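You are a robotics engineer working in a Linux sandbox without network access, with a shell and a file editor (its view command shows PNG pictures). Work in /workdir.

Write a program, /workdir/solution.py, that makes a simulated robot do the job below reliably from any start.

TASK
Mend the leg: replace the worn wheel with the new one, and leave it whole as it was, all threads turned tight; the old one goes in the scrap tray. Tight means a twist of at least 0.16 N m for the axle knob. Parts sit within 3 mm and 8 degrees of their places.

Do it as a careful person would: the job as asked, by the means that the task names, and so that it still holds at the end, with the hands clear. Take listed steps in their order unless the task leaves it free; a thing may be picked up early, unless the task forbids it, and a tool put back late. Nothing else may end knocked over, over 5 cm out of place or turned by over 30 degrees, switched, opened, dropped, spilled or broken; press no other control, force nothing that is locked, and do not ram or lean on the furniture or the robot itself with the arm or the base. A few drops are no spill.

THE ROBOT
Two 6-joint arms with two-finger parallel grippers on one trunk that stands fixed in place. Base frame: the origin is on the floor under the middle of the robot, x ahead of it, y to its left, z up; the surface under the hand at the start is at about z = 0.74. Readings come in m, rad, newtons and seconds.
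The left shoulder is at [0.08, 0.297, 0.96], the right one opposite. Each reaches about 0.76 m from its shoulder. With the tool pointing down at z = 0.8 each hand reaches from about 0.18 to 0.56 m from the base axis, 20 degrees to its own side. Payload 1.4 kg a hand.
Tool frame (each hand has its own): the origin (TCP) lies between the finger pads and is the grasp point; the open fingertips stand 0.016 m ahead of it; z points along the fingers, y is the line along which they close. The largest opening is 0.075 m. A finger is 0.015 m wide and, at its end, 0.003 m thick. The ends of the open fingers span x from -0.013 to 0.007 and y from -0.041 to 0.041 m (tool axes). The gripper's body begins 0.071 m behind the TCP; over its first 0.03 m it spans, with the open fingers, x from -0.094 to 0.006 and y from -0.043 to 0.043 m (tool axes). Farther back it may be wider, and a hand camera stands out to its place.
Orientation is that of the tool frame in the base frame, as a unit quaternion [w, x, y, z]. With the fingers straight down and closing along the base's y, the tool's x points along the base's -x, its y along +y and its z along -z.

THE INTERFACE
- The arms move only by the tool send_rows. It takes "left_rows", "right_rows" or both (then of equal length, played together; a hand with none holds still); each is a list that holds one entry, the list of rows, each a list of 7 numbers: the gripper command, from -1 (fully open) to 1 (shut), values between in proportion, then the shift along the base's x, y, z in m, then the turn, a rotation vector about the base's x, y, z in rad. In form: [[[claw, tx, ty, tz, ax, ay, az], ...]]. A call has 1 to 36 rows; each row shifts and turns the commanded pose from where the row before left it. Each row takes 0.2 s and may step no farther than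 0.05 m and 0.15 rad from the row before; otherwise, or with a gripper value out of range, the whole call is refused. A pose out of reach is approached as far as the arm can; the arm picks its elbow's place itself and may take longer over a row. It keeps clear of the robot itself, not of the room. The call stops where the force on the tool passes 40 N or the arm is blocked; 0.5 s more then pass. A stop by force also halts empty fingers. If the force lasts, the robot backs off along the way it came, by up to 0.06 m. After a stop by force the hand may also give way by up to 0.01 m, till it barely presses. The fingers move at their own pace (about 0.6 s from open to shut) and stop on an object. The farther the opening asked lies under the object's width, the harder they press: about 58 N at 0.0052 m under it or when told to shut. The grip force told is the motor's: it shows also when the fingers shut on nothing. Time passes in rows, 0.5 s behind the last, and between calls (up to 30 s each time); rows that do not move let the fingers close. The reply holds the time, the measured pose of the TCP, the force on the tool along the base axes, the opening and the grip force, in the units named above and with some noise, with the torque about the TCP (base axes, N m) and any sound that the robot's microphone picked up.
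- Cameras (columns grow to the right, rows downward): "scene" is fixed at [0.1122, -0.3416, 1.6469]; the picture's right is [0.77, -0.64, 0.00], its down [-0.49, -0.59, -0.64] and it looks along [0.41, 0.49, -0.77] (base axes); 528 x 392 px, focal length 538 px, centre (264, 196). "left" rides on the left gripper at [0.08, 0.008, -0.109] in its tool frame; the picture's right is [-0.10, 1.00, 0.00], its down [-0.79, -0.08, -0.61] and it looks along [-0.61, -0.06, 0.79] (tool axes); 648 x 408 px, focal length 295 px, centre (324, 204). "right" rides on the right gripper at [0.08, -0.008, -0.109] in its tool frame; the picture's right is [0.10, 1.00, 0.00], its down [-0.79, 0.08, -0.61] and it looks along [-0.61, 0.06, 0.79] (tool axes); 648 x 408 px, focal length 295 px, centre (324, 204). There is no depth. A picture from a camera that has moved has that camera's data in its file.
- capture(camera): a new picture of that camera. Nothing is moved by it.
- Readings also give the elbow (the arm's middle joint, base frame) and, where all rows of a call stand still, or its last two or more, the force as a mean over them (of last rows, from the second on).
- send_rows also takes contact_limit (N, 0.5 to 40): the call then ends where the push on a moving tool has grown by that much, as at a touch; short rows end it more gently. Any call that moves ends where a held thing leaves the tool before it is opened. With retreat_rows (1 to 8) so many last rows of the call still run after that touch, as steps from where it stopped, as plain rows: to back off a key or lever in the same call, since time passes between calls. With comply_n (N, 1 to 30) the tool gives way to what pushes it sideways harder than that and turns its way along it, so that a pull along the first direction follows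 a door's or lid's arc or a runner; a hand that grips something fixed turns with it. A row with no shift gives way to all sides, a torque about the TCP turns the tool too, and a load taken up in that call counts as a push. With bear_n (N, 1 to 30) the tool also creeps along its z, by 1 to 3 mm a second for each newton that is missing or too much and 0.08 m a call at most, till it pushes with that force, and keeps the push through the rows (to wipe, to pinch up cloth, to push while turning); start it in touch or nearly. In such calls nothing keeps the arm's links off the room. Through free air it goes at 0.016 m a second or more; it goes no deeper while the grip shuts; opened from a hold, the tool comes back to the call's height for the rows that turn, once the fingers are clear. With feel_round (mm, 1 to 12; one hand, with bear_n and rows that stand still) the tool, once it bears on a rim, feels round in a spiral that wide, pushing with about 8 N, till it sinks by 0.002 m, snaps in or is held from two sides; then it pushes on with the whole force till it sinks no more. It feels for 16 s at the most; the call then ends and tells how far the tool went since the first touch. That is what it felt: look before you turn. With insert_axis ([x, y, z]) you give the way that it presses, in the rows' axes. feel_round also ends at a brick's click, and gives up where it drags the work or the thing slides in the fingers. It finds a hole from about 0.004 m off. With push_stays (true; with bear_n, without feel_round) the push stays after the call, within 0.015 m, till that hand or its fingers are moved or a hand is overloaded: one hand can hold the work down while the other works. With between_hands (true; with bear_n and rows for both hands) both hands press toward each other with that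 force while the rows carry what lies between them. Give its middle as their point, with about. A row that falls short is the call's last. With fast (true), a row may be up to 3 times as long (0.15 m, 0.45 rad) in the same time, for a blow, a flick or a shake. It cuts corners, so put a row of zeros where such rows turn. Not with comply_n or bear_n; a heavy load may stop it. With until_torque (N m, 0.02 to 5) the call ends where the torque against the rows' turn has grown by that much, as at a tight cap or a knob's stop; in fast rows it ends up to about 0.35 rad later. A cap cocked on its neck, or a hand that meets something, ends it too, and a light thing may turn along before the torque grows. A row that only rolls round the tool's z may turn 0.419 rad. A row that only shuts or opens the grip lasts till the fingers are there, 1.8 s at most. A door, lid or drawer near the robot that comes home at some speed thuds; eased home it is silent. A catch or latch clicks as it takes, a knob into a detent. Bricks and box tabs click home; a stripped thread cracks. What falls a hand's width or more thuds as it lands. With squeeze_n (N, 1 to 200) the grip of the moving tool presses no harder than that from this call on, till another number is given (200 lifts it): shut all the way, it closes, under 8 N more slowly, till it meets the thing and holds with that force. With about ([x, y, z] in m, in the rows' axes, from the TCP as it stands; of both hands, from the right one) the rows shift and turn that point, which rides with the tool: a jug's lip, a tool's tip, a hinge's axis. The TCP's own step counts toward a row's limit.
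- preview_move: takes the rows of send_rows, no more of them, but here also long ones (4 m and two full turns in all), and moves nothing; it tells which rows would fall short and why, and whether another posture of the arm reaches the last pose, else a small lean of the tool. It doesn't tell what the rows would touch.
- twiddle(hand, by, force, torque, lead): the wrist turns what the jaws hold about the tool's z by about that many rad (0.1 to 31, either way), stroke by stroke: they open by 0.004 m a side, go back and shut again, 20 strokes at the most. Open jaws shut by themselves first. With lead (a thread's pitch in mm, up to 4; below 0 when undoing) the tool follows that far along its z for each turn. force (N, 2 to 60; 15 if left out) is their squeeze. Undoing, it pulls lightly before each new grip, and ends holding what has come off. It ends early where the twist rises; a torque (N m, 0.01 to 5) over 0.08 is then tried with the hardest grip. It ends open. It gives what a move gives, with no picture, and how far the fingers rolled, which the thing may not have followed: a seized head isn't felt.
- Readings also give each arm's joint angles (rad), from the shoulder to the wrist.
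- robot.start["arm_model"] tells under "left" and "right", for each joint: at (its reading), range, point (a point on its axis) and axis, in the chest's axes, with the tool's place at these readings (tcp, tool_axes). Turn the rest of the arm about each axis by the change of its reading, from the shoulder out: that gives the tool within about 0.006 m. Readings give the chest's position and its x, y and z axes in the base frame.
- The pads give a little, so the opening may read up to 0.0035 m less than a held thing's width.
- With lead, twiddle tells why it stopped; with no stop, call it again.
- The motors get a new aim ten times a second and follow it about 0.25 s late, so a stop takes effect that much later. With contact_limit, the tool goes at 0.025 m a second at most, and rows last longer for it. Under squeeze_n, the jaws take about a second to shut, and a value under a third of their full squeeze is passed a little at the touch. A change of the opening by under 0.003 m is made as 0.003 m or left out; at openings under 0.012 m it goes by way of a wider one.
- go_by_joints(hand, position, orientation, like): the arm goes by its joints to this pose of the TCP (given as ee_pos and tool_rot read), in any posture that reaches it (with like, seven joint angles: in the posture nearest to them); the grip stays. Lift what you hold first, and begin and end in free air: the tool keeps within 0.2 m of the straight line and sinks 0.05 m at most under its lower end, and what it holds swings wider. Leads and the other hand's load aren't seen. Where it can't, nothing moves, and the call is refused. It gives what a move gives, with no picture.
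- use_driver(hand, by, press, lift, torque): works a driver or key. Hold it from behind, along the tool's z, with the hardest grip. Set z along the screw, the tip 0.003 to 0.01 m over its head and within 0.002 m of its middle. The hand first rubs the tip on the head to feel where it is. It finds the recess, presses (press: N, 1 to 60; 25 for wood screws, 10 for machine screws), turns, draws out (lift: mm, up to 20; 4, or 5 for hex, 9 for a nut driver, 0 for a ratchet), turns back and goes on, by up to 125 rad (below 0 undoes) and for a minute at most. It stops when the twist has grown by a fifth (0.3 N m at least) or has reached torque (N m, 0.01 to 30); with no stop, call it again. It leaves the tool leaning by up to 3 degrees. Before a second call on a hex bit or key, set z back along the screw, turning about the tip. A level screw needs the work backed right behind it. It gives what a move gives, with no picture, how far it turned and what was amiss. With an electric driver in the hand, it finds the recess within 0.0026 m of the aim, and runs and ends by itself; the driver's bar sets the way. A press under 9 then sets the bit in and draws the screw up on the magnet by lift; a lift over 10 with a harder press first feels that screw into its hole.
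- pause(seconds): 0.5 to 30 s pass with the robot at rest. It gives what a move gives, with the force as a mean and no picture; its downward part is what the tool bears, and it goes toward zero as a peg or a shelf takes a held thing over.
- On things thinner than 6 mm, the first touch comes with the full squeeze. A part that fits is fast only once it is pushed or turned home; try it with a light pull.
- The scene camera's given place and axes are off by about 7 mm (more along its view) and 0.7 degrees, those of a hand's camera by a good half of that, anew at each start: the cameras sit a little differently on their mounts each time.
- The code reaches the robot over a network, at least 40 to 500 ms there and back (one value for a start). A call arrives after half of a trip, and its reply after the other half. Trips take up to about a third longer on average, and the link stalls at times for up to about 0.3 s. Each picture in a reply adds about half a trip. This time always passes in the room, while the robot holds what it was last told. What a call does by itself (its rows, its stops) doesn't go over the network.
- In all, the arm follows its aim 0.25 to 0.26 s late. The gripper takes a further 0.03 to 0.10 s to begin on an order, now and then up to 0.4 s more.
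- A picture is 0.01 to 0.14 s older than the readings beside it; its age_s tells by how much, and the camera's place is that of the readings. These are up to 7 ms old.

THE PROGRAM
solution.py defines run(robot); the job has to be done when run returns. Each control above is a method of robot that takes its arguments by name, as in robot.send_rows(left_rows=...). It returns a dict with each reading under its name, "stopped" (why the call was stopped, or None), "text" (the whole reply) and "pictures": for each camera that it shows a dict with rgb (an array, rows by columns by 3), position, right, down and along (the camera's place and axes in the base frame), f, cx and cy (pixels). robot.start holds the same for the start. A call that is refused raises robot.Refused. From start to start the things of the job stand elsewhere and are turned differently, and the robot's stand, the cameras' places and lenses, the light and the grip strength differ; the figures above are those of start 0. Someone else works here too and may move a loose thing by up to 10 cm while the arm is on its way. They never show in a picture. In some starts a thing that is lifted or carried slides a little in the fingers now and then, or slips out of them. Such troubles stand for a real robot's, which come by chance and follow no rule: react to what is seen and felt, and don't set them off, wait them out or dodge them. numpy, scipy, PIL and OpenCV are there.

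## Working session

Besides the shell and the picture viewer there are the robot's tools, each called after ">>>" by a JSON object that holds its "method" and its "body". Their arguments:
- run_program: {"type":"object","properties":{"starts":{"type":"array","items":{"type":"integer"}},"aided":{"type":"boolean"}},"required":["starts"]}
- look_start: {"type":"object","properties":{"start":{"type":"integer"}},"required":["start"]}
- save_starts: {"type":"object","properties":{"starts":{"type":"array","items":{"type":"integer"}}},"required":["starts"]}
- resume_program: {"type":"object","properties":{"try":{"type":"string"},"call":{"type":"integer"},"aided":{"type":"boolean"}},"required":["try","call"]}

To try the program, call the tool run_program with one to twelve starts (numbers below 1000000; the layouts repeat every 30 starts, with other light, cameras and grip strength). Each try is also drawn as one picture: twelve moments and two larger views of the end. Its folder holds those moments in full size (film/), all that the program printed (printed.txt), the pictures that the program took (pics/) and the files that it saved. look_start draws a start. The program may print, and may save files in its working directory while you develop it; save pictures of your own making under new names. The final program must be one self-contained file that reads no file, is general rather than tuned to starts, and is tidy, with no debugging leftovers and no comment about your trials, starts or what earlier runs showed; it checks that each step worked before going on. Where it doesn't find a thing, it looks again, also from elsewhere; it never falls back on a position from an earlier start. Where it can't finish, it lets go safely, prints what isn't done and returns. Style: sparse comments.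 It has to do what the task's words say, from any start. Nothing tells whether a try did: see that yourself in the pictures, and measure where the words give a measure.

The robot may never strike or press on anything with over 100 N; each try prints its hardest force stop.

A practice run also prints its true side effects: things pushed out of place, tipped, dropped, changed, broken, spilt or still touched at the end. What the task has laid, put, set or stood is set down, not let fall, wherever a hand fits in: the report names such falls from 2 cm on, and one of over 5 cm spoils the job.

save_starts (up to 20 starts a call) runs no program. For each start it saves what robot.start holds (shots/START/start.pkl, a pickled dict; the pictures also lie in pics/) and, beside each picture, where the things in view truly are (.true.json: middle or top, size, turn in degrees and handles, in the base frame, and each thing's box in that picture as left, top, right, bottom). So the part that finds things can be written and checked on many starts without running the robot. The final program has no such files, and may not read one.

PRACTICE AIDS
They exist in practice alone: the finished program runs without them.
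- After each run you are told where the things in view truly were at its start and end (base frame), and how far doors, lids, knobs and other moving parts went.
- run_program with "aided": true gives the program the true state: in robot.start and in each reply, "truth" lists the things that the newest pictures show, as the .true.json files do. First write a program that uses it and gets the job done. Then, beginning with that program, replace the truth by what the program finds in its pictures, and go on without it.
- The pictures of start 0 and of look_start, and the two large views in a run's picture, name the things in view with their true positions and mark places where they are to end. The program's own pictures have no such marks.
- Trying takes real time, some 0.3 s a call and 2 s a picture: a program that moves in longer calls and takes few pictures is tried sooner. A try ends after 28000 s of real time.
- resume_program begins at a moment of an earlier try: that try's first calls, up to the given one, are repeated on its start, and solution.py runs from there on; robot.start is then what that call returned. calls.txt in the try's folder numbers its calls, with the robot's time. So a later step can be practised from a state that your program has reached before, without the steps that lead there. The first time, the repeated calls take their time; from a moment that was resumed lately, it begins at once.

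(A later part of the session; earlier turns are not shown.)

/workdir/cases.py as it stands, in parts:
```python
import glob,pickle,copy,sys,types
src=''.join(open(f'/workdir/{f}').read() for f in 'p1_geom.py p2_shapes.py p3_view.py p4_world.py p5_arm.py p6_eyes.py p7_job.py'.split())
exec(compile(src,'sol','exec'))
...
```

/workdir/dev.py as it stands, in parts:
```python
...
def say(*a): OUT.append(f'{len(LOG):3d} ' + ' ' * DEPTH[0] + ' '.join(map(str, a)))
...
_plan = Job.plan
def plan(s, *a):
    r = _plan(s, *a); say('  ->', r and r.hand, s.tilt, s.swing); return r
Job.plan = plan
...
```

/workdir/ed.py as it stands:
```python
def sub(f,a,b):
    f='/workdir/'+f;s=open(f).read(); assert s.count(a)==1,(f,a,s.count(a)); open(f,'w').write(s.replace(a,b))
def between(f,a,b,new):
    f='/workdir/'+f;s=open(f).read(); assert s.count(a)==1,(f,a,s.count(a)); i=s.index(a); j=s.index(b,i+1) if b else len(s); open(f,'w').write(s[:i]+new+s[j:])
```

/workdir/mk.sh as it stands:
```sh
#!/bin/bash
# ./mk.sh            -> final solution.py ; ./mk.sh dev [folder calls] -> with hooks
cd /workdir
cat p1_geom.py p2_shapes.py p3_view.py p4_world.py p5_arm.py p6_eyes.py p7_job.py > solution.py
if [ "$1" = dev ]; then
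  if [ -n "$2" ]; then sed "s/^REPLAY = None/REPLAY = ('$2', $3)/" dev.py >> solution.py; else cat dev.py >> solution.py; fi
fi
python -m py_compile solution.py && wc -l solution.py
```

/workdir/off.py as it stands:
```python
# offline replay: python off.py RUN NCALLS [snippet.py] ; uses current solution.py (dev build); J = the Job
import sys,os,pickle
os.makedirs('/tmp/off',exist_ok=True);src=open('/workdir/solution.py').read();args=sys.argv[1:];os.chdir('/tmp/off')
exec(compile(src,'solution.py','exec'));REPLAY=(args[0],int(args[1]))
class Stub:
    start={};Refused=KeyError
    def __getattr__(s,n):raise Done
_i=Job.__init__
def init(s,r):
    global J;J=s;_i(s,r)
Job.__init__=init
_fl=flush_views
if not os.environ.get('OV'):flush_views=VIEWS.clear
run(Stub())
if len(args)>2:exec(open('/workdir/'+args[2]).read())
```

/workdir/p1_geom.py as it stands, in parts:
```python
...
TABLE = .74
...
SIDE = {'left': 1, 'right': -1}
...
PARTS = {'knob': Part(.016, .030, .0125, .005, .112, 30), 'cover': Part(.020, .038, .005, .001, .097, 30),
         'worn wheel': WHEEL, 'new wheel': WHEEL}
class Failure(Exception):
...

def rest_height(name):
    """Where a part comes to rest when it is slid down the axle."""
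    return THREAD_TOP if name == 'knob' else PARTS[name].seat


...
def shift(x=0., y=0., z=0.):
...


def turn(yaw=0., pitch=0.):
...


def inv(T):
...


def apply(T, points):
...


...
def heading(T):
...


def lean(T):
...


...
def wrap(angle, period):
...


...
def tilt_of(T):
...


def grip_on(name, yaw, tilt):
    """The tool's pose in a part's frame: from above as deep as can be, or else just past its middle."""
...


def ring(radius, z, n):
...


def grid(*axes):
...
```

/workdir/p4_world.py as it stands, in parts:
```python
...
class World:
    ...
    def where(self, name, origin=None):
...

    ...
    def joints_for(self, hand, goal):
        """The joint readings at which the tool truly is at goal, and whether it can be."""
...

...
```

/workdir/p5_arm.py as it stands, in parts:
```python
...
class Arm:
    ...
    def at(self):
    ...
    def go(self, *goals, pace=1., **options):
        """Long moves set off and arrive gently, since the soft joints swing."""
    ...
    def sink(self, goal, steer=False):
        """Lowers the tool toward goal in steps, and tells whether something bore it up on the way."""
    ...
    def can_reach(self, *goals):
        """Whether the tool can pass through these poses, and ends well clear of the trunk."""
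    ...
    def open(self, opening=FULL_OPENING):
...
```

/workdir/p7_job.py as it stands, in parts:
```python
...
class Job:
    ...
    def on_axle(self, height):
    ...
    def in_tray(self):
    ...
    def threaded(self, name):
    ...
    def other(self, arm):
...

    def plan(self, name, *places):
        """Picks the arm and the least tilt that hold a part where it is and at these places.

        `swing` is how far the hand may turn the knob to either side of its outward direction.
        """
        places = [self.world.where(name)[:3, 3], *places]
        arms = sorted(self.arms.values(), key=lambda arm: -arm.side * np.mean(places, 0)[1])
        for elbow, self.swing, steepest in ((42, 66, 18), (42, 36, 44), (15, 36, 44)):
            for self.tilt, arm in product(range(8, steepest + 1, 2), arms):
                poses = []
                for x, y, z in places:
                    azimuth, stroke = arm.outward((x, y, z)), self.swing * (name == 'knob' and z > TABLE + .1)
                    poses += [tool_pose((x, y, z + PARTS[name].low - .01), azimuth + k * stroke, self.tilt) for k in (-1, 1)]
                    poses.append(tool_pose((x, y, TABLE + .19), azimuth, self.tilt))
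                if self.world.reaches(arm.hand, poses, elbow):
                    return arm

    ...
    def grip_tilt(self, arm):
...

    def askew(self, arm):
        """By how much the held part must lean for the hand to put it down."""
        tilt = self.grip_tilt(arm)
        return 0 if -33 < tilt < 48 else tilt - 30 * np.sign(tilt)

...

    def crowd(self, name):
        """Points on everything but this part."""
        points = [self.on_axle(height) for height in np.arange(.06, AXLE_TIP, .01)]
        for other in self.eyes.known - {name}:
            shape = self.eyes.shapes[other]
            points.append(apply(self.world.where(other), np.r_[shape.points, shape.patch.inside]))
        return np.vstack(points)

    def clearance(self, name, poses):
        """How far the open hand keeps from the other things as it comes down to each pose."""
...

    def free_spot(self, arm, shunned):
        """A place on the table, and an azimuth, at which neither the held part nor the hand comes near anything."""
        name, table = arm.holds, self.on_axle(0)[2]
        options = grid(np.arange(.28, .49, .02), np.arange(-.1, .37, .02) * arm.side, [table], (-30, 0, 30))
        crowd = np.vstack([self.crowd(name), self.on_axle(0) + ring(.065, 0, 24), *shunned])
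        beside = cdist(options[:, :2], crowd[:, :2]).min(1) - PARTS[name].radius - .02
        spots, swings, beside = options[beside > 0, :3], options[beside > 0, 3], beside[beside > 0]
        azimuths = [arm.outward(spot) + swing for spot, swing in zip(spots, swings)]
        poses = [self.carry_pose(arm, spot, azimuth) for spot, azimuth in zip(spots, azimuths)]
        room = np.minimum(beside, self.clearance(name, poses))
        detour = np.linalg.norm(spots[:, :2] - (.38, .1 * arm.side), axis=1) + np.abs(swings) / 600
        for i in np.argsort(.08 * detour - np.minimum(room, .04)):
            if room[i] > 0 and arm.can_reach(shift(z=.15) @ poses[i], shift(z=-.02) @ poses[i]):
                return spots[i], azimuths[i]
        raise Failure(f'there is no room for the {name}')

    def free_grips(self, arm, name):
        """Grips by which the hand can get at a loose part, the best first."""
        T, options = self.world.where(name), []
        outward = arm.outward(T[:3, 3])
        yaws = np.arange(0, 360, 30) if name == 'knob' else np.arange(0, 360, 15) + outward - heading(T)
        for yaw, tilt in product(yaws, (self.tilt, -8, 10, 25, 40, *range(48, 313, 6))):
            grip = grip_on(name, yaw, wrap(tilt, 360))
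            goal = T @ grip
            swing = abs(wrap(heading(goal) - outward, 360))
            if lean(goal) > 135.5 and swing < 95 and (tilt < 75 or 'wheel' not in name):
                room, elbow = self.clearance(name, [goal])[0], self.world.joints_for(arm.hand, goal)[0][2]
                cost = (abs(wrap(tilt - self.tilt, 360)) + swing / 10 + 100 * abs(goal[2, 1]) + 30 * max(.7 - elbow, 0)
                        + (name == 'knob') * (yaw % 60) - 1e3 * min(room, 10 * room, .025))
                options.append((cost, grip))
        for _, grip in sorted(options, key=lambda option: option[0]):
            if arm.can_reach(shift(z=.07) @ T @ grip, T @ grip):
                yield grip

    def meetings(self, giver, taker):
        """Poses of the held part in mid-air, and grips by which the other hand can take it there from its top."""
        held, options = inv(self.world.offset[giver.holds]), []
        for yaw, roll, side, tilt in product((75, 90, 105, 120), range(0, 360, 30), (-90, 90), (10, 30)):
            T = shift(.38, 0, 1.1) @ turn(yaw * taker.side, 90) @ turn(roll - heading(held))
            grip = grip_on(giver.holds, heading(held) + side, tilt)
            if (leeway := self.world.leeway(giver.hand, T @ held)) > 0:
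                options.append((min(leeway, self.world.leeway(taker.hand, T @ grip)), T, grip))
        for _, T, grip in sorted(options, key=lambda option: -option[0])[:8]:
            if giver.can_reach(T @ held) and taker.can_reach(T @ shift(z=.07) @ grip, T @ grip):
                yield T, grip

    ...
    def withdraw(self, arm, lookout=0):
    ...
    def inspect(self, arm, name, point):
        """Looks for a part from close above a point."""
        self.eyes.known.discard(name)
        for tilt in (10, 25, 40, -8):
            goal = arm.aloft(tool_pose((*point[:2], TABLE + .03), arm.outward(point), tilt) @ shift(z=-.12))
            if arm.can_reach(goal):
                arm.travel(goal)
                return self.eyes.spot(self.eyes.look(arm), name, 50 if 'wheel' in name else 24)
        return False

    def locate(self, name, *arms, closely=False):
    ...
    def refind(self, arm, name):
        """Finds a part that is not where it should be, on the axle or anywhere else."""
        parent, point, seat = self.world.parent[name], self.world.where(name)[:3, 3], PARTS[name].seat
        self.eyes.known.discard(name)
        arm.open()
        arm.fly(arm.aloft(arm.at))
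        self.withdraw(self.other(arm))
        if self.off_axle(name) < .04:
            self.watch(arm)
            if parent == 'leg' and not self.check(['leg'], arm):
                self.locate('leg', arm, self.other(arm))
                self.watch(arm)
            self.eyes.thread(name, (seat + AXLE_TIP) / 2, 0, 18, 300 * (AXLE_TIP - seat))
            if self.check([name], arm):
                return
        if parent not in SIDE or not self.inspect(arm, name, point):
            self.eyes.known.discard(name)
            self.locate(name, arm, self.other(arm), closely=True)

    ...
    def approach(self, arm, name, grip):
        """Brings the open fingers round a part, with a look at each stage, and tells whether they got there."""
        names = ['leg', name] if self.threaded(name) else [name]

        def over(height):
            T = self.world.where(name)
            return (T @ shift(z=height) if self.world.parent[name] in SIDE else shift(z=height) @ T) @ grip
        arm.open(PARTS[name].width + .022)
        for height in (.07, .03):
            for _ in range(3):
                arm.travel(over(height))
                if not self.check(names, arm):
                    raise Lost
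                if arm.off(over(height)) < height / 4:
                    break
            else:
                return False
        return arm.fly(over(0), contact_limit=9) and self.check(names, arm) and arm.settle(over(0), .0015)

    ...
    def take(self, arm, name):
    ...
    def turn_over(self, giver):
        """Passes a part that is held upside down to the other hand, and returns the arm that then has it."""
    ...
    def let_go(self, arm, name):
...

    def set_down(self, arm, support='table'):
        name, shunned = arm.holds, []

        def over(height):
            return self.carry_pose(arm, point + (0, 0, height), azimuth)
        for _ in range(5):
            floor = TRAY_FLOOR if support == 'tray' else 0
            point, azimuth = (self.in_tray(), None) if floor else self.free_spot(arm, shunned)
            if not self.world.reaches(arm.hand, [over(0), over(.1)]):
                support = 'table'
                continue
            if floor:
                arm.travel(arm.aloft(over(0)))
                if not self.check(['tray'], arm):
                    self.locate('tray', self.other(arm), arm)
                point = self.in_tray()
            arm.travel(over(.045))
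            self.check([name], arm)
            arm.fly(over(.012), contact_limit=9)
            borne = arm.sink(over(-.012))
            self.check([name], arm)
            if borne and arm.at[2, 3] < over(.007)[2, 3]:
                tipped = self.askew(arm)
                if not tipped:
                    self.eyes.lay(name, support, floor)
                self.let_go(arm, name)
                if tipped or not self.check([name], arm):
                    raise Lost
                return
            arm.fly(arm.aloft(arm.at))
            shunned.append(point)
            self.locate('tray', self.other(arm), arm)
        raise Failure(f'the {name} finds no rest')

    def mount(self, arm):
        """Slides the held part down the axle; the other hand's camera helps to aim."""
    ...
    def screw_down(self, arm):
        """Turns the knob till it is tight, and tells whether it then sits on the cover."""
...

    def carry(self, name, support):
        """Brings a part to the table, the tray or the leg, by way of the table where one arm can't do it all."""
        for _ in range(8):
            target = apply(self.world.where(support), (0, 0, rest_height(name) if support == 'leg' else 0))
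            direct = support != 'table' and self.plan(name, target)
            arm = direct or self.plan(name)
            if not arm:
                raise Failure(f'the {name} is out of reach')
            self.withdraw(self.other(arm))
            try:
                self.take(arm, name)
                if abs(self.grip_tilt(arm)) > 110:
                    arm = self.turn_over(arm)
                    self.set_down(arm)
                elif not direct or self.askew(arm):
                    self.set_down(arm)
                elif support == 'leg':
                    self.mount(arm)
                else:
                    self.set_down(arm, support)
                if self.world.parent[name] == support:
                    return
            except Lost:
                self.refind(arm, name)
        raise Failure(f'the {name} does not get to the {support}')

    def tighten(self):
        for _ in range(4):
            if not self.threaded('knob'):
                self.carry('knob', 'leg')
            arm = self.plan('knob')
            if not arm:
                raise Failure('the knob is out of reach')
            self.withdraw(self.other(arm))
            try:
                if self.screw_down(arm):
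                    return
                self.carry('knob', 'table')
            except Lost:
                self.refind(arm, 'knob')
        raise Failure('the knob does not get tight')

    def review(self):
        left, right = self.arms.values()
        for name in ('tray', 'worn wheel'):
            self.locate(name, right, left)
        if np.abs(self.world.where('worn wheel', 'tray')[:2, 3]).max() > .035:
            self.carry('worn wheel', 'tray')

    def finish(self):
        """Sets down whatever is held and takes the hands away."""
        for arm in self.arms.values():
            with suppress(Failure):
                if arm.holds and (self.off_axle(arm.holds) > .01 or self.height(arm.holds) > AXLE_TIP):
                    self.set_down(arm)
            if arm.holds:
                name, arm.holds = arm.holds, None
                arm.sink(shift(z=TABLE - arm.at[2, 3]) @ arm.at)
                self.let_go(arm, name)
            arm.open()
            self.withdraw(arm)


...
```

```bash
cd /workdir && python - <<'EOF'
from ed import *
sub('p1_geom.py','''def rest_height(name):''','''class Awkward(Lost):
    """This hand finds no way with the part; the other one may."""


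def rest_height(name):''')
f='p7_job.py'
sub(f,'''    def plan(self, name, *places):
        """Picks the arm and''','''    def plan(self, arms, name, *places):
        """Picks the arm and''')
sub(f,"arms = sorted(self.arms.values(), key=lambda arm: -arm.side","arms = sorted(arms, key=lambda arm: -arm.side")
between(f,'    def askew(self, arm):','    def crowd(','''    def holds_upright(self, arm):
        return -33 < self.grip_tilt(arm) < 48

    def carry_pose(self, arm, point, azimuth=None, pitch=0.):
        """The tool's pose that holds its part just over point, leaning by pitch."""
        part, grip = PARTS[arm.holds], inv(self.world.offset[arm.holds])
        azimuth = arm.outward(point) if azimuth is None else azimuth
        lift = abs(part.radius * np.sin(np.radians(pitch))) + abs(part.middle * np.cos(np.radians(pitch)))
        return shift(*point) @ shift(z=lift) @ turn(azimuth, pitch) @ shift(z=-part.middle) @ turn(-heading(grip)) @ grip

''')
between(f,'    def free_spot(self, arm, shunned):','    def meetings(','''    def free_spot(self, arm, shunned):
        """A point on the table, an azimuth and the least pitch at which the held part and the hand have room."""
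        name, table, tilt = arm.holds, self.on_axle(0)[2], self.grip_tilt(arm)
        options = grid(np.arange(.28, .49, .02), np.arange(-.1, .37, .02) * arm.side, [table], (-30, 0, 30))
        crowd = np.vstack([self.crowd(name), self.on_axle(0) + ring(.065, 0, 24), *shunned])
        beside = cdist(options[:, :2], crowd[:, :2]).min(1) - PARTS[name].radius - .02
        spots, swings, beside = options[beside > 0, :3], options[beside > 0, 3], beside[beside > 0]
        azimuths = [arm.outward(spot) + swing for spot, swing in zip(spots, swings)]
        detour = np.linalg.norm(spots[:, :2] - (.38, .1 * arm.side), axis=1) + np.abs(swings) / 600
        for pitch in [0] * self.holds_upright(arm) + sorted(tilt - np.array([-20, 0, 15, 30]), key=abs):
            poses = [self.carry_pose(arm, spot, azimuth, pitch) for spot, azimuth in zip(spots, azimuths)]
            room = np.minimum(beside, self.clearance(name, poses))
            for i in np.argsort(.08 * detour - np.minimum(room, .04)):
                if room[i] > 0 and arm.can_reach(shift(z=.15) @ poses[i], shift(z=-.02) @ poses[i]):
                    return spots[i], azimuths[i], pitch
        self.put_down(arm)
        raise Awkward

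    def free_grips(self, arm, name):
        """Grips by which the hand can get at a loose part, the best first."""
        T, options = self.world.where(name), []
        outward = arm.outward(T[:3, 3])
        yaws = np.arange(0, 360, 30) if name == 'knob' else np.arange(0, 360, 15) + outward - heading(T)
        for yaw, tilt in product(yaws, (self.tilt, -8, 10, 25, 40, *range(48, 313, 6))):
            grip = grip_on(name, yaw, wrap(tilt, 360))
            goal = T @ grip
            swing = abs(wrap(heading(goal) - outward, 360))
            if lean(goal) > 135.5 and tilt_of(goal) > -20 and swing < 95 and (tilt < 75 or 'wheel' not in name):
                room, elbow = self.clearance(name, [goal])[0], self.world.joints_for(arm.hand, goal)[0][2]
                cost = (min(abs(wrap(tilt - self.tilt, 360)), 110) + .3 * abs(tilt_of(goal) - self.tilt)
                        + swing / 10 + 100 * abs(goal[2, 1]) + 30 * max(.7 - elbow, 0)
                        + (name == 'knob') * (yaw % 60) - 1e3 * min(room, 10 * room, .025))
                options.append((cost, grip))
        for _, grip in sorted(options, key=lambda option: option[0]):
            if arm.can_reach(shift(z=.07) @ T @ grip, T @ grip):
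                yield grip

''')
sub(f,'''        self.eyes.known.discard(name)
        for tilt in (10, 25, 40, -8):''','''        for tilt in (10, 25, 40, -8):''')
sub(f,'''        if parent not in SIDE or not self.inspect(arm, name, point):
            self.eyes.known.discard(name)
            self.locate''','''            self.eyes.known.discard(name)
        if parent not in SIDE or not self.inspect(arm, name, point):
            self.locate''')
sub(f,'''50 if 'wheel' in name else 24)
        return False''','''50 if 'wheel' in name else 24)
        self.eyes.known.discard(name)
        return False''')
sub(f,'''                return
        raise Lost

    def draw_up''','''                return
        raise Awkward

    def draw_up''')
sub(f,'''    def set_down(self, arm, support='table'):''','''    def put_down(self, arm):
        """Lowers the held part straight down till something bears it, and lets go."""
        name, arm.holds = arm.holds, None
        arm.sink(shift(z=TABLE - arm.at[2, 3]) @ arm.at)
        self.let_go(arm, name)

    def set_down(self, arm, support='table'):''')
sub(f,"return self.carry_pose(arm, point + (0, 0, height), azimuth)","return self.carry_pose(arm, point + (0, 0, height), azimuth, pitch)")
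sub(f,"point, azimuth = (self.in_tray(), None) if floor","point, azimuth, pitch = (self.in_tray(), None, 0) if floor")
sub(f,'''                tipped = self.askew(arm)
                if not tipped:
''','''                if not pitch:
''')
sub(f,"if tipped or not self.check","if pitch or not self.check")
between(f,'    def carry(self, name, support):','    def review(','''    def carry(self, name, support):
        """Brings a part to the table, the tray or the leg, by way of the table where one arm can't do it all."""
        arms = both = self.arms.values()
        for _ in range(10):
            arm = self.plan(arms, name) or self.plan(arms := both, name)
            if not arm:
                raise Failure(f'the {name} is out of reach')
            target = apply(self.world.where(support), (0, 0, rest_height(name) if support == 'leg' else 0))
            direct = support != 'table' and self.plan(arms, name, target)
            arm, arms = direct or self.plan(arms, name), both
            self.withdraw(self.other(arm))
            try:
                self.take(arm, name)
                if abs(self.grip_tilt(arm)) > 110:
                    arm = self.turn_over(arm)
                    self.set_down(arm)
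                elif not direct or not self.holds_upright(arm):
                    self.set_down(arm)
                elif support == 'leg':
                    self.mount(arm)
                else:
                    self.set_down(arm, support)
                if self.world.parent[name] == support:
                    return
            except Lost as trouble:
                arms = [self.other(arm)] if isinstance(trouble, Awkward) else both
                self.refind(arm, name)
        raise Failure(f'the {name} does not get to the {support}')

    def tighten(self):
        for _ in range(4):
            if not self.threaded('knob'):
                self.carry('knob', 'leg')
            arm = self.plan(self.arms.values(), 'knob')
            if not arm:
                raise Failure('the knob is out of reach')
            self.withdraw(self.other(arm))
            try:
                if self.screw_down(arm):
                    return
                self.carry('knob', 'table')
            except Lost:
                self.refind(arm, 'knob')
        raise Failure('the knob does not get tight')

''')
sub(f,'''                name, arm.holds = arm.holds, None
                arm.sink(shift(z=TABLE - arm.at[2, 3]) @ arm.at)
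                self.let_go(arm, name)
            arm.open()''','''                self.put_down(arm)
            arm.open()''')
EOF
grep -n "askew" p*.py dev.py
```

```text
dev.py:87:    if callable(f) and n not in 'in_tray crowd clearance off_axle free_grips meetings grip_tilt askew grip_toward on_axle other carry_pose check arc __init__ threaded height room_to_turn'.split(): traced(Job, n)
```

```bash
cd /workdir && python - <<'EOF'
from ed import *
f='p7_job.py'
between(f,'''            arm = self.plan(arms, name) or self.plan(arms := both, name)''','''            self.withdraw(self.other(arm))
            try:
                self.take''','''            if not self.plan(arms, name):
                arms = both
            target = apply(self.world.where(support), (0, 0, rest_height(name) if support == 'leg' else 0))
            direct = support != 'table' and self.plan(arms, name, target)
            arm = direct or self.plan(arms, name)
            if not arm:
                raise Failure(f'the {name} is out of reach')
            arms = both
''')
sub('dev.py','grip_tilt askew','grip_tilt holds_upright plan')
sub('dev.py',"r = _plan(s, *a); say('  ->', r and r.hand, s.tilt, s.swing)","r = _plan(s, *a); say('  ->', a[1], len(a[0]), len(a) > 2, r and r.hand, s.tilt, s.swing)")
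EOF
./mk.sh dev && ls extra.py; (python off.py 026_start50 700 & python off.py 026_start40 700; wait) 2>&1 | tail; cat scan.py
```

```text
1602 solution.py
  File "solution.py", line 1496, in run
  File "solution.py", line 1542, in g
  File "solution.py", line 1436, in carry
  File "solution.py", line 1542, in g
  File "solution.py", line 1292, in set_down
  File "solution.py", line 1542, in g
  File "solution.py", line 1079, in free_spot
TypeError: can't multiply sequence by non-int of type 'numpy.bool'

calls 137 pics 30 misses 7
import sys,re,glob,numpy as np,collections
S=collections.defaultdict(list)
for f in sorted(sum((glob.glob(f'/workdir/runs/{a}*/trace.txt') for a in sys.argv[1:] if a[0]!='-'),[])):
    L=open(f).read().split('\n');o=[];last={};ctx=''
    for l in L:
        w=l.split()
        if len(w)<2 or not w[0].isdigit():
            if l.strip(): o.append(l[:100])
            continue
        if w[1] in('carry','tighten','mount','set_down','unscrew','screw_down','approach','survey','refind'):ctx=w[1]
        m=re.match(r'\s*(\d+)\s+(see|MISS) (\w) (leg|knob|cover|tray|worn wheel|new wheel) ?([\d.]+)?/?(\d+)?',l)
        if m:
            n=m[4]
            if m[2]=='MISS' and m[5] and int(m[1])>16 and float(m[5])>0:o.append(f'{m[1]}:MISS {m[3]} {n} {m[5]}/{m[6]} ({ctx})')
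            if m[2]=='see':
                S[n].append(float(m[5]));h=re.search(r'inhand \[(.*?)\]',l);t=re.search(r'true \[(.*?)\] tilt (\d+)',l)
                if h:
                    v=np.array(h[1].split(),float)
                    if n in last and last[n][0]=='h' and np.abs(v-last[n][1]).max()>1.5:o.append(f'{m[1]}:slide {n} {np.round(v-last[n][1],1)}')
                    i=re.search(r'innov \[(.*?)\] \[(.*?)\]',l)
                    if i and (np.abs(np.array(i[1].split(),float)).max()>4 or np.abs(np.array(i[2].split(),float)[:2]).max()>4):o.append(f'{m[1]}:inhand innov {n} {i[1]} {i[2]}')
                    last[n]=('h',v)
                elif t:
                    v=np.array(t[1].split(),float)
                    if n in last and last[n][0]=='t' and np.abs(v-last[n][1])[:2].max()>2.5:o.append(f'{m[1]}:moved {n} {v-last[n][1]}')
                    last[n]=('t',v)
        if w[1] in('refind','finish') and w[1]!='finish':o.append(f'{w[0]}:'+' '.join(w[1:]))
        if w[1]=='draw_up' and ctx=='mount':o.append(f'{w[0]}:remount')
        if w[1]=='wiggle':o.append(f'{w[0]}:wig')
        if 'STOP' in l and 'until_torque' not in l and 'feel' not in l:o.append(f'{w[0]}:STOP({ctx})')
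        if w[1]=='grasp' and prev not in('unscrew','screw_down','take') :o.append(f'{w[0]}:regrasp')
        prev=w[1]
    print(f.split('/')[-2],'; '.join(o)[:900])
if '-s' in sys.argv:
  for n,v in S.items():print(n,len(v),np.percentile(v,[0,1,5,50]).round(2))ls: cannot access 'extra.py': No such file or directory
```

```bash
cd /workdir && python - <<'EOF'
from ed import *
f='p7_job.py'
sub(f,"        for pitch in [0] * self.holds_upright(arm) + sorted(tilt - np.array([-20, 0, 15, 30]), key=abs):",
"""        releases = [-20, 0, 15, 30, tilt] if self.holds_upright(arm) else [-20, 0, 15, 30]
        for pitch in sorted((tilt - release for release in releases), key=abs):""")
EOF
./mk.sh dev; (python off.py 026_start50 700 & python off.py 026_start40 700; wait) 2>&1 | tail -12 | cut -c1-200
```

```text
1603 solution.py
  File "solution.py", line 1543, in g
  File "solution.py", line 1446, in carry
  File "solution.py", line 1543, in g
  File "solution.py", line 1198, in refind
  File "solution.py", line 1543, in g
  File "solution.py", line 1148, in inspect
  File "solution.py", line 816, in can_reach
  File "solution.py", line 1526, in call
AssertionError: ('replay differs', 183, 'send_rows', 'preview_move', ['right_rows'], ['right_rows'])

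calls 183 pics 35 misses 3
calls 526 pics 99 misses 10
```

>>> {"method": "run_program", "body": {"starts": [100,101,102,103,104,105,106,107,108,109,110,111], "aided": true}}

```text
start 100: the program ran to its end; ended at 827 s after 519 calls; force stops 0; side effects: none; picture: runs/030_start100/film.png
truly, at the start (base frame, m): clamped rollator leg middle [0.454, 0.007, 0.803], turned -93.0 degrees; new wheel middle [0.484, 0.269, 0.76], turned -67.0 degrees; hub cover middle [0.451, -0.06, 0.844], turned -93.0 degrees; axle knob middle [0.451, -0.06, 0.862], turned -93.0 degrees; worn wheel middle [0.451, -0.06, 0.817], turned -93.0 degrees; leg scrap top [0.475, -0.265, 0.744], turned -66.0 degrees; scrap tray middle [0.475, -0.265, 0.754], turned -66.0 degrees
truly, at the end (base frame, m): clamped rollator leg middle [0.454, 0.007, 0.803], turned -93.0 degrees; new wheel middle [0.451, -0.06, 0.817], turned -108.0 degrees; hub cover middle [0.451, -0.06, 0.844], turned -95.0 degrees; axle knob middle [0.451, -0.06, 0.862], turned -88.0 degrees; worn wheel middle [0.472, -0.266, 0.764], turned -115.0 degrees; leg scrap top [0.475, -0.265, 0.744], turned -66.0 degrees; scrap tray middle [0.475, -0.265, 0.754], turned -66.0 degrees
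calls 519 pics 97 misses 3

start 101: the program ran to its end; ended at 769 s after 513 calls; force stops 0; side effects: none; picture: runs/030_start101/film.png
truly, at the start (base frame, m): clamped rollator leg middle [0.447, 0.14, 0.803], turned -143.0 degrees; new wheel middle [0.534, 0.364, 0.76], turned -100.0 degrees; hub cover middle [0.393, 0.099, 0.844], turned -143.0 degrees; axle knob middle [0.393, 0.099, 0.862], turned -143.0 degrees; worn wheel middle [0.393, 0.099, 0.817], turned -143.0 degrees; leg scrap top [0.521, -0.169, 0.744], turned -79.0 degrees; scrap tray middle [0.521, -0.169, 0.754], turned -79.0 degrees
truly, at the end (base frame, m): clamped rollator leg middle [0.447, 0.14, 0.803], turned -143.0 degrees; new wheel middle [0.394, 0.099, 0.817], turned -150.0 degrees; hub cover middle [0.394, 0.099, 0.844], turned -145.0 degrees; axle knob middle [0.393, 0.099, 0.862], turned -152.0 degrees; worn wheel middle [0.514, -0.171, 0.764], turned -177.0 degrees; leg scrap top [0.521, -0.169, 0.744], turned -79.0 degrees; scrap tray middle [0.521, -0.169, 0.754], turned -79.0 degrees
calls 513 pics 97 misses 6

start 102: the program ran to its end; ended at 775 s after 479 calls; force stops 0; side effects: none; picture: runs/030_start102/film.png
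truly, at the start (base frame, m): clamped rollator leg middle [0.516, 0.083, 0.803], turned -89.0 degrees; new wheel middle [0.475, 0.324, 0.76], turned -98.0 degrees; hub cover middle [0.517, 0.016, 0.844], turned -89.0 degrees; axle knob middle [0.517, 0.016, 0.862], turned -89.0 degrees; worn wheel middle [0.517, 0.016, 0.817], turned -89.0 degrees; leg scrap top [0.511, -0.209, 0.744], turned -91.0 degrees; scrap tray middle [0.511, -0.209, 0.754], turned -91.0 degrees
truly, at the end (base frame, m): clamped rollator leg middle [0.516, 0.083, 0.803], turned -89.0 degrees; axle spacer middle [0.516, 0.015, 0.791], turned -89.0 degrees; new wheel middle [0.475, 0.324, 0.76], turned -98.0 degrees; hub cover middle [0.338, -0.194, 0.747], turned -104.0 degrees; axle knob middle [0.356, -0.094, 0.749], turned -79.0 degrees; worn wheel middle [0.506, -0.211, 0.764], turned -110.0 degrees; leg scrap top [0.511, -0.209, 0.744], turned -91.0 degrees; scrap tray middle [0.511, -0.209, 0.754], turned -91.0 degrees
Stopped: the new wheel is out of reach. Not done: put the new wheel on, put the cover back, screw the knob on tight, make sure that the worn wheel is still in the tray.
calls 479 pics 94 misses 17

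start 103: the program ran to its end; ended at 848 s after 543 calls; force stops 0; side effects: none; picture: runs/030_start103/film.png
truly, at the start (base frame, m): clamped rollator leg middle [0.477, -0.016, 0.803], turned -89.0 degrees; new wheel middle [0.565, 0.211, 0.76], turned -81.0 degrees; hub cover middle [0.478, -0.083, 0.844], turned -89.0 degrees; axle knob middle [0.478, -0.083, 0.862], turned -89.0 degrees; worn wheel middle [0.478, -0.083, 0.817], turned -89.0 degrees; leg scrap top [0.573, -0.305, 0.744], turned -74.0 degrees
truly, at the end (base frame, m): clamped rollator leg middle [0.477, -0.016, 0.803], turned -89.0 degrees; new wheel middle [0.479, -0.083, 0.817], turned -113.0 degrees; hub cover middle [0.479, -0.083, 0.844], turned -85.0 degrees; axle knob middle [0.478, -0.083, 0.862], turned -90.0 degrees; worn wheel middle [0.567, -0.306, 0.764], turned -116.0 degrees; leg scrap top [0.573, -0.305, 0.744], turned -74.0 degrees; scrap tray middle [0.573, -0.305, 0.754], turned -74.0 degrees
calls 543 pics 105 misses 3

start 104: the program ran to its end; ended at 871 s after 506 calls; force stops 0; side effects: none; picture: runs/030_start104/film.png
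truly, at the start (base frame, m): clamped rollator leg middle [0.413, 0.03, 0.803], turned -53.0 degrees; new wheel middle [0.494, 0.284, 0.76], turned -97.0 degrees; hub cover middle [0.454, -0.024, 0.844], turned -53.0 degrees; axle knob middle [0.454, -0.024, 0.862], turned -53.0 degrees; worn wheel middle [0.454, -0.024, 0.817], turned -53.0 degrees; leg scrap top [0.47, -0.257, 0.744], turned -83.0 degrees; scrap tray middle [0.47, -0.257, 0.754], turned -83.0 degrees
truly, at the end (base frame, m): clamped rollator leg middle [0.413, 0.03, 0.803], turned -53.0 degrees; new wheel middle [0.454, -0.024, 0.817], turned -135.0 degrees; hub cover middle [0.453, -0.024, 0.844], turned -32.0 degrees; axle knob middle [0.454, -0.024, 0.862], turned -34.0 degrees; worn wheel middle [0.468, -0.258, 0.764], turned -81.0 degrees; leg scrap top [0.47, -0.257, 0.744], turned -83.0 degrees; scrap tray middle [0.47, -0.257, 0.754], turned -83.0 degrees
calls 506 pics 98 misses 6

start 105: the program ran to its end; ended at 846 s after 517 calls; force stops 0; side effects: none; picture: runs/030_start105/film.png
truly, at the start (base frame, m): clamped rollator leg middle [0.479, 0.032, 0.803], turned -99.0 degrees; new wheel middle [0.444, 0.255, 0.76], turned -91.0 degrees; hub cover middle [0.469, -0.034, 0.844], turned -99.0 degrees; axle knob middle [0.469, -0.034, 0.862], turned -99.0 degrees; worn wheel middle [0.469, -0.034, 0.817], turned -99.0 degrees; leg scrap top [0.42, -0.231, 0.744], turned -101.0 degrees; scrap tray middle [0.42, -0.231, 0.754], turned -101.0 degrees
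truly, at the end (base frame, m): clamped rollator leg middle [0.479, 0.032, 0.803], turned -99.0 degrees; new wheel middle [0.469, -0.034, 0.817], turned -124.0 degrees; hub cover middle [0.469, -0.035, 0.844], turned -101.0 degrees; axle knob middle [0.469, -0.034, 0.862], turned -85.0 degrees; worn wheel middle [0.413, -0.232, 0.764], turned -120.0 degrees; leg scrap top [0.42, -0.231, 0.744], turned -101.0 degrees; scrap tray middle [0.42, -0.231, 0.754], turned -101.0 degrees
calls 517 pics 97 misses 3

start 106: the program ran to its end; ended at 798 s after 520 calls; force stops 0; side effects: none; picture: runs/030_start106/film.png
truly, at the start (base frame, m): clamped rollator leg middle [0.359, 0.016, 0.803], turned -115.0 degrees; new wheel middle [0.435, 0.275, 0.76], turned -80.0 degrees; hub cover middle [0.331, -0.045, 0.844], turned -115.0 degrees; axle knob middle [0.331, -0.045, 0.862], turned -115.0 degrees; worn wheel middle [0.331, -0.045, 0.817], turned -115.0 degrees; leg scrap top [0.433, -0.274, 0.744], turned -80.0 degrees; scrap tray middle [0.433, -0.274, 0.754], turned -80.0 degrees
truly, at the end (base frame, m): clamped rollator leg middle [0.359, 0.016, 0.803], turned -115.0 degrees; new wheel middle [0.332, -0.045, 0.817], turned -129.0 degrees; hub cover middle [0.331, -0.045, 0.844], turned -98.0 degrees; axle knob middle [0.331, -0.045, 0.862], turned -135.0 degrees; worn wheel middle [0.432, -0.275, 0.764], turned -156.0 degrees; leg scrap top [0.433, -0.274, 0.744], turned -80.0 degrees; scrap tray middle [0.433, -0.274, 0.754], turned -80.0 degrees
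calls 520 pics 97 misses 4

start 107: the program ran to its end; ended at 820 s after 542 calls; force stops 0; side effects: none; picture: runs/030_start107/film.png
truly, at the start (base frame, m): clamped rollator leg middle [0.509, 0.023, 0.803], turned -118.0 degrees; new wheel middle [0.551, 0.273, 0.76], turned -79.0 degrees; hub cover middle [0.477, -0.037, 0.844], turned -118.0 degrees; axle knob middle [0.477, -0.037, 0.862], turned -118.0 degrees; worn wheel middle [0.477, -0.037, 0.817], turned -118.0 degrees; leg scrap top [0.552, -0.253, 0.744], turned -100.0 degrees; scrap tray middle [0.552, -0.253, 0.754], turned -100.0 degrees
truly, at the end (base frame, m): clamped rollator leg middle [0.509, 0.023, 0.803], turned -118.0 degrees; new wheel middle [0.477, -0.037, 0.817], turned -115.0 degrees; hub cover middle [0.477, -0.037, 0.844], turned -121.0 degrees; axle knob middle [0.477, -0.037, 0.862], turned -147.0 degrees; worn wheel middle [0.549, -0.254, 0.764], turned -147.0 degrees; leg scrap top [0.552, -0.253, 0.744], turned -100.0 degrees; scrap tray middle [0.552, -0.253, 0.754], turned -100.0 degrees
calls 542 pics 100 misses 4

start 108: the program ran to its end; ended at 1131 s after 722 calls; force stops 0; side effects: none; picture: runs/030_start108/film.png
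truly, at the start (base frame, m): clamped rollator leg middle [0.475, 0.115, 0.803], turned -55.0 degrees; new wheel middle [0.513, 0.367, 0.76], turned -88.0 degrees; hub cover middle [0.514, 0.06, 0.844], turned -55.0 degrees; axle knob middle [0.514, 0.06, 0.862], turned -55.0 degrees; worn wheel middle [0.514, 0.06, 0.817], turned -55.0 degrees; leg scrap top [0.491, -0.169, 0.744], turned -71.0 degrees; scrap tray middle [0.491, -0.169, 0.754], turned -71.0 degrees
truly, at the end (base frame, m): clamped rollator leg middle [0.475, 0.115, 0.803], turned -55.0 degrees; new wheel middle [0.514, 0.06, 0.817], turned -125.0 degrees; hub cover middle [0.514, 0.06, 0.844], turned -56.0 degrees; axle knob middle [0.514, 0.06, 0.862], turned -115.0 degrees; worn wheel middle [0.488, -0.17, 0.764], turned -74.0 degrees; leg scrap top [0.491, -0.169, 0.744], turned -71.0 degrees; scrap tray middle [0.491, -0.169, 0.754], turned -71.0 degrees
calls 722 pics 132 misses 5

start 109: the program ran to its end; ended at 916 s after 525 calls; force stops 0; side effects: none; picture: runs/030_start109/film.png
truly, at the start (base frame, m): clamped rollator leg middle [0.45, -0.011, 0.803], turned -126.0 degrees; new wheel middle [0.464, 0.233, 0.76], turned -81.0 degrees; hub cover middle [0.41, -0.065, 0.844], turned -126.0 degrees; axle knob middle [0.41, -0.065, 0.862], turned -126.0 degrees; worn wheel middle [0.41, -0.065, 0.817], turned -126.0 degrees; leg scrap top [0.485, -0.308, 0.744], turned -95.0 degrees; scrap tray middle [0.485, -0.308, 0.754], turned -95.0 degrees
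truly, at the end (base frame, m): clamped rollator leg middle [0.45, -0.011, 0.803], turned -126.0 degrees; new wheel middle [0.411, -0.066, 0.817], turned -117.0 degrees; hub cover middle [0.41, -0.065, 0.844], turned -125.0 degrees; axle knob middle [0.41, -0.065, 0.862], turned -147.0 degrees; worn wheel middle [0.48, -0.308, 0.764], turned -161.0 degrees; leg scrap top [0.485, -0.308, 0.744], turned -95.0 degrees; scrap tray middle [0.485, -0.308, 0.754], turned -95.0 degrees
calls 525 pics 97 misses 5

start 110: the program ran to its end; ended at 980 s after 542 calls; force stops 0; side effects: none; picture: runs/030_start110/film.png
truly, at the start (base frame, m): clamped rollator leg middle [0.509, -0.028, 0.803], turned -131.0 degrees; new wheel middle [0.552, 0.205, 0.76], turned -120.0 degrees; hub cover middle [0.464, -0.079, 0.844], turned -131.0 degrees; axle knob middle [0.464, -0.079, 0.862], turned -131.0 degrees; worn wheel middle [0.464, -0.079, 0.817], turned -131.0 degrees; leg scrap top [0.53, -0.293, 0.744], turned -91.0 degrees; scrap tray middle [0.53, -0.293, 0.754], turned -91.0 degrees
truly, at the end (base frame, m): clamped rollator leg middle [0.509, -0.028, 0.803], turned -131.0 degrees; new wheel middle [0.465, -0.08, 0.817], turned -154.0 degrees; hub cover middle [0.465, -0.079, 0.844], turned -136.0 degrees; axle knob middle [0.464, -0.079, 0.862], turned -152.0 degrees; worn wheel middle [0.53, -0.293, 0.764], turned -159.0 degrees; leg scrap top [0.53, -0.293, 0.744], turned -91.0 degrees; scrap tray middle [0.53, -0.293, 0.754], turned -91.0 degrees
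calls 542 pics 102 misses 10

start 111: the program ran to its end; ended at 824 s after 507 calls; force stops 0; side effects: none; picture: runs/030_start111/film.png
truly, at the start (base frame, m): clamped rollator leg middle [0.492, -0.027, 0.803], turned -92.0 degrees; new wheel middle [0.506, 0.232, 0.76], turned -101.0 degrees; hub cover middle [0.49, -0.095, 0.844], turned -92.0 degrees; axle knob middle [0.49, -0.095, 0.862], turned -92.0 degrees; worn wheel middle [0.49, -0.095, 0.817], turned -92.0 degrees; scrap tray middle [0.531, -0.301, 0.754], turned -88.0 degrees
truly, at the end (base frame, m): clamped rollator leg middle [0.492, -0.027, 0.803], turned -92.0 degrees; new wheel middle [0.491, -0.095, 0.817], turned -137.0 degrees; hub cover middle [0.49, -0.094, 0.844], turned -84.0 degrees; axle knob middle [0.49, -0.095, 0.862], turned -94.0 degrees; worn wheel middle [0.522, -0.304, 0.764], turned -118.0 degrees; leg scrap top [0.531, -0.301, 0.744], turned -88.0 degrees; scrap tray middle [0.531, -0.301, 0.754], turned -88.0 degrees
calls 507 pics 98 misses 5
```

```bash
cd /workdir && python scan.py 030 | cut -c1-700; grep -n "new wheel" runs/030_start102/trace.txt | sed 's/  */ /g' | cut -c1-210 | head -50
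```

```text
030_start100 261:wig; 267:wig
030_start101 
030_start102 87:regrasp; 108:regrasp; 200:regrasp; 327:refind left knob; 332:MISS l knob 0.15/16 (refind); 335:MISS l knob 0.48/26 (refind); 336:MISS r knob 0.60/25 (refind); 347:MISS r knob 0.57/37 (refind); 351:MISS l knob 0.42/28 (refind); 355:MISS r knob 0.37/19 (refind)
030_start103 199:refind right worn wheel; 217:refind right worn wheel; 294:wig
030_start104 
030_start105 
030_start106 
030_start107 259:MISS l leg 0.27/16 (mount); 261:slide new wheel [ 4.3 -0.6  1.1]; 261:inhand innov new wheel -5.1 -6.6 -2.8  0.4  0.6  0.4; 267:slide new wheel [-4.2  0.6 -1. ]; 274:wig; 280:wig
030_start108 
030_start109 373:MISS l knob 0.24/7 (mount)
030_start110 267:wig; 305:MISS r cover 0.05/6 (approach); 305:refind right cover; 311:moved cover [17. 63.  0.]; 389:MISS l knob 0.34/9 (mount); 405:MISS l knob 0.36/11 (mount)
030_start111 253:wig; 261:wig
21: 10 locate new wheel left right 
24: 12 MISS l new wheel 
25: 12 see l new wheel 0.78/248 | in leg [-310.9 -35.8 -0. ] lean 0.0 yaw 89.1 | true [ 475. 324. 740.] tilt 0 yaw -98.0 est [ 478. 326.1 739. ] 0.0
706:475 carry new wheel leg 
707:475 -> new wheel 2 False None 44 36
708:475 -> new wheel 2 True None 44 36
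709:475 -> new wheel 2 False None 44 36
```

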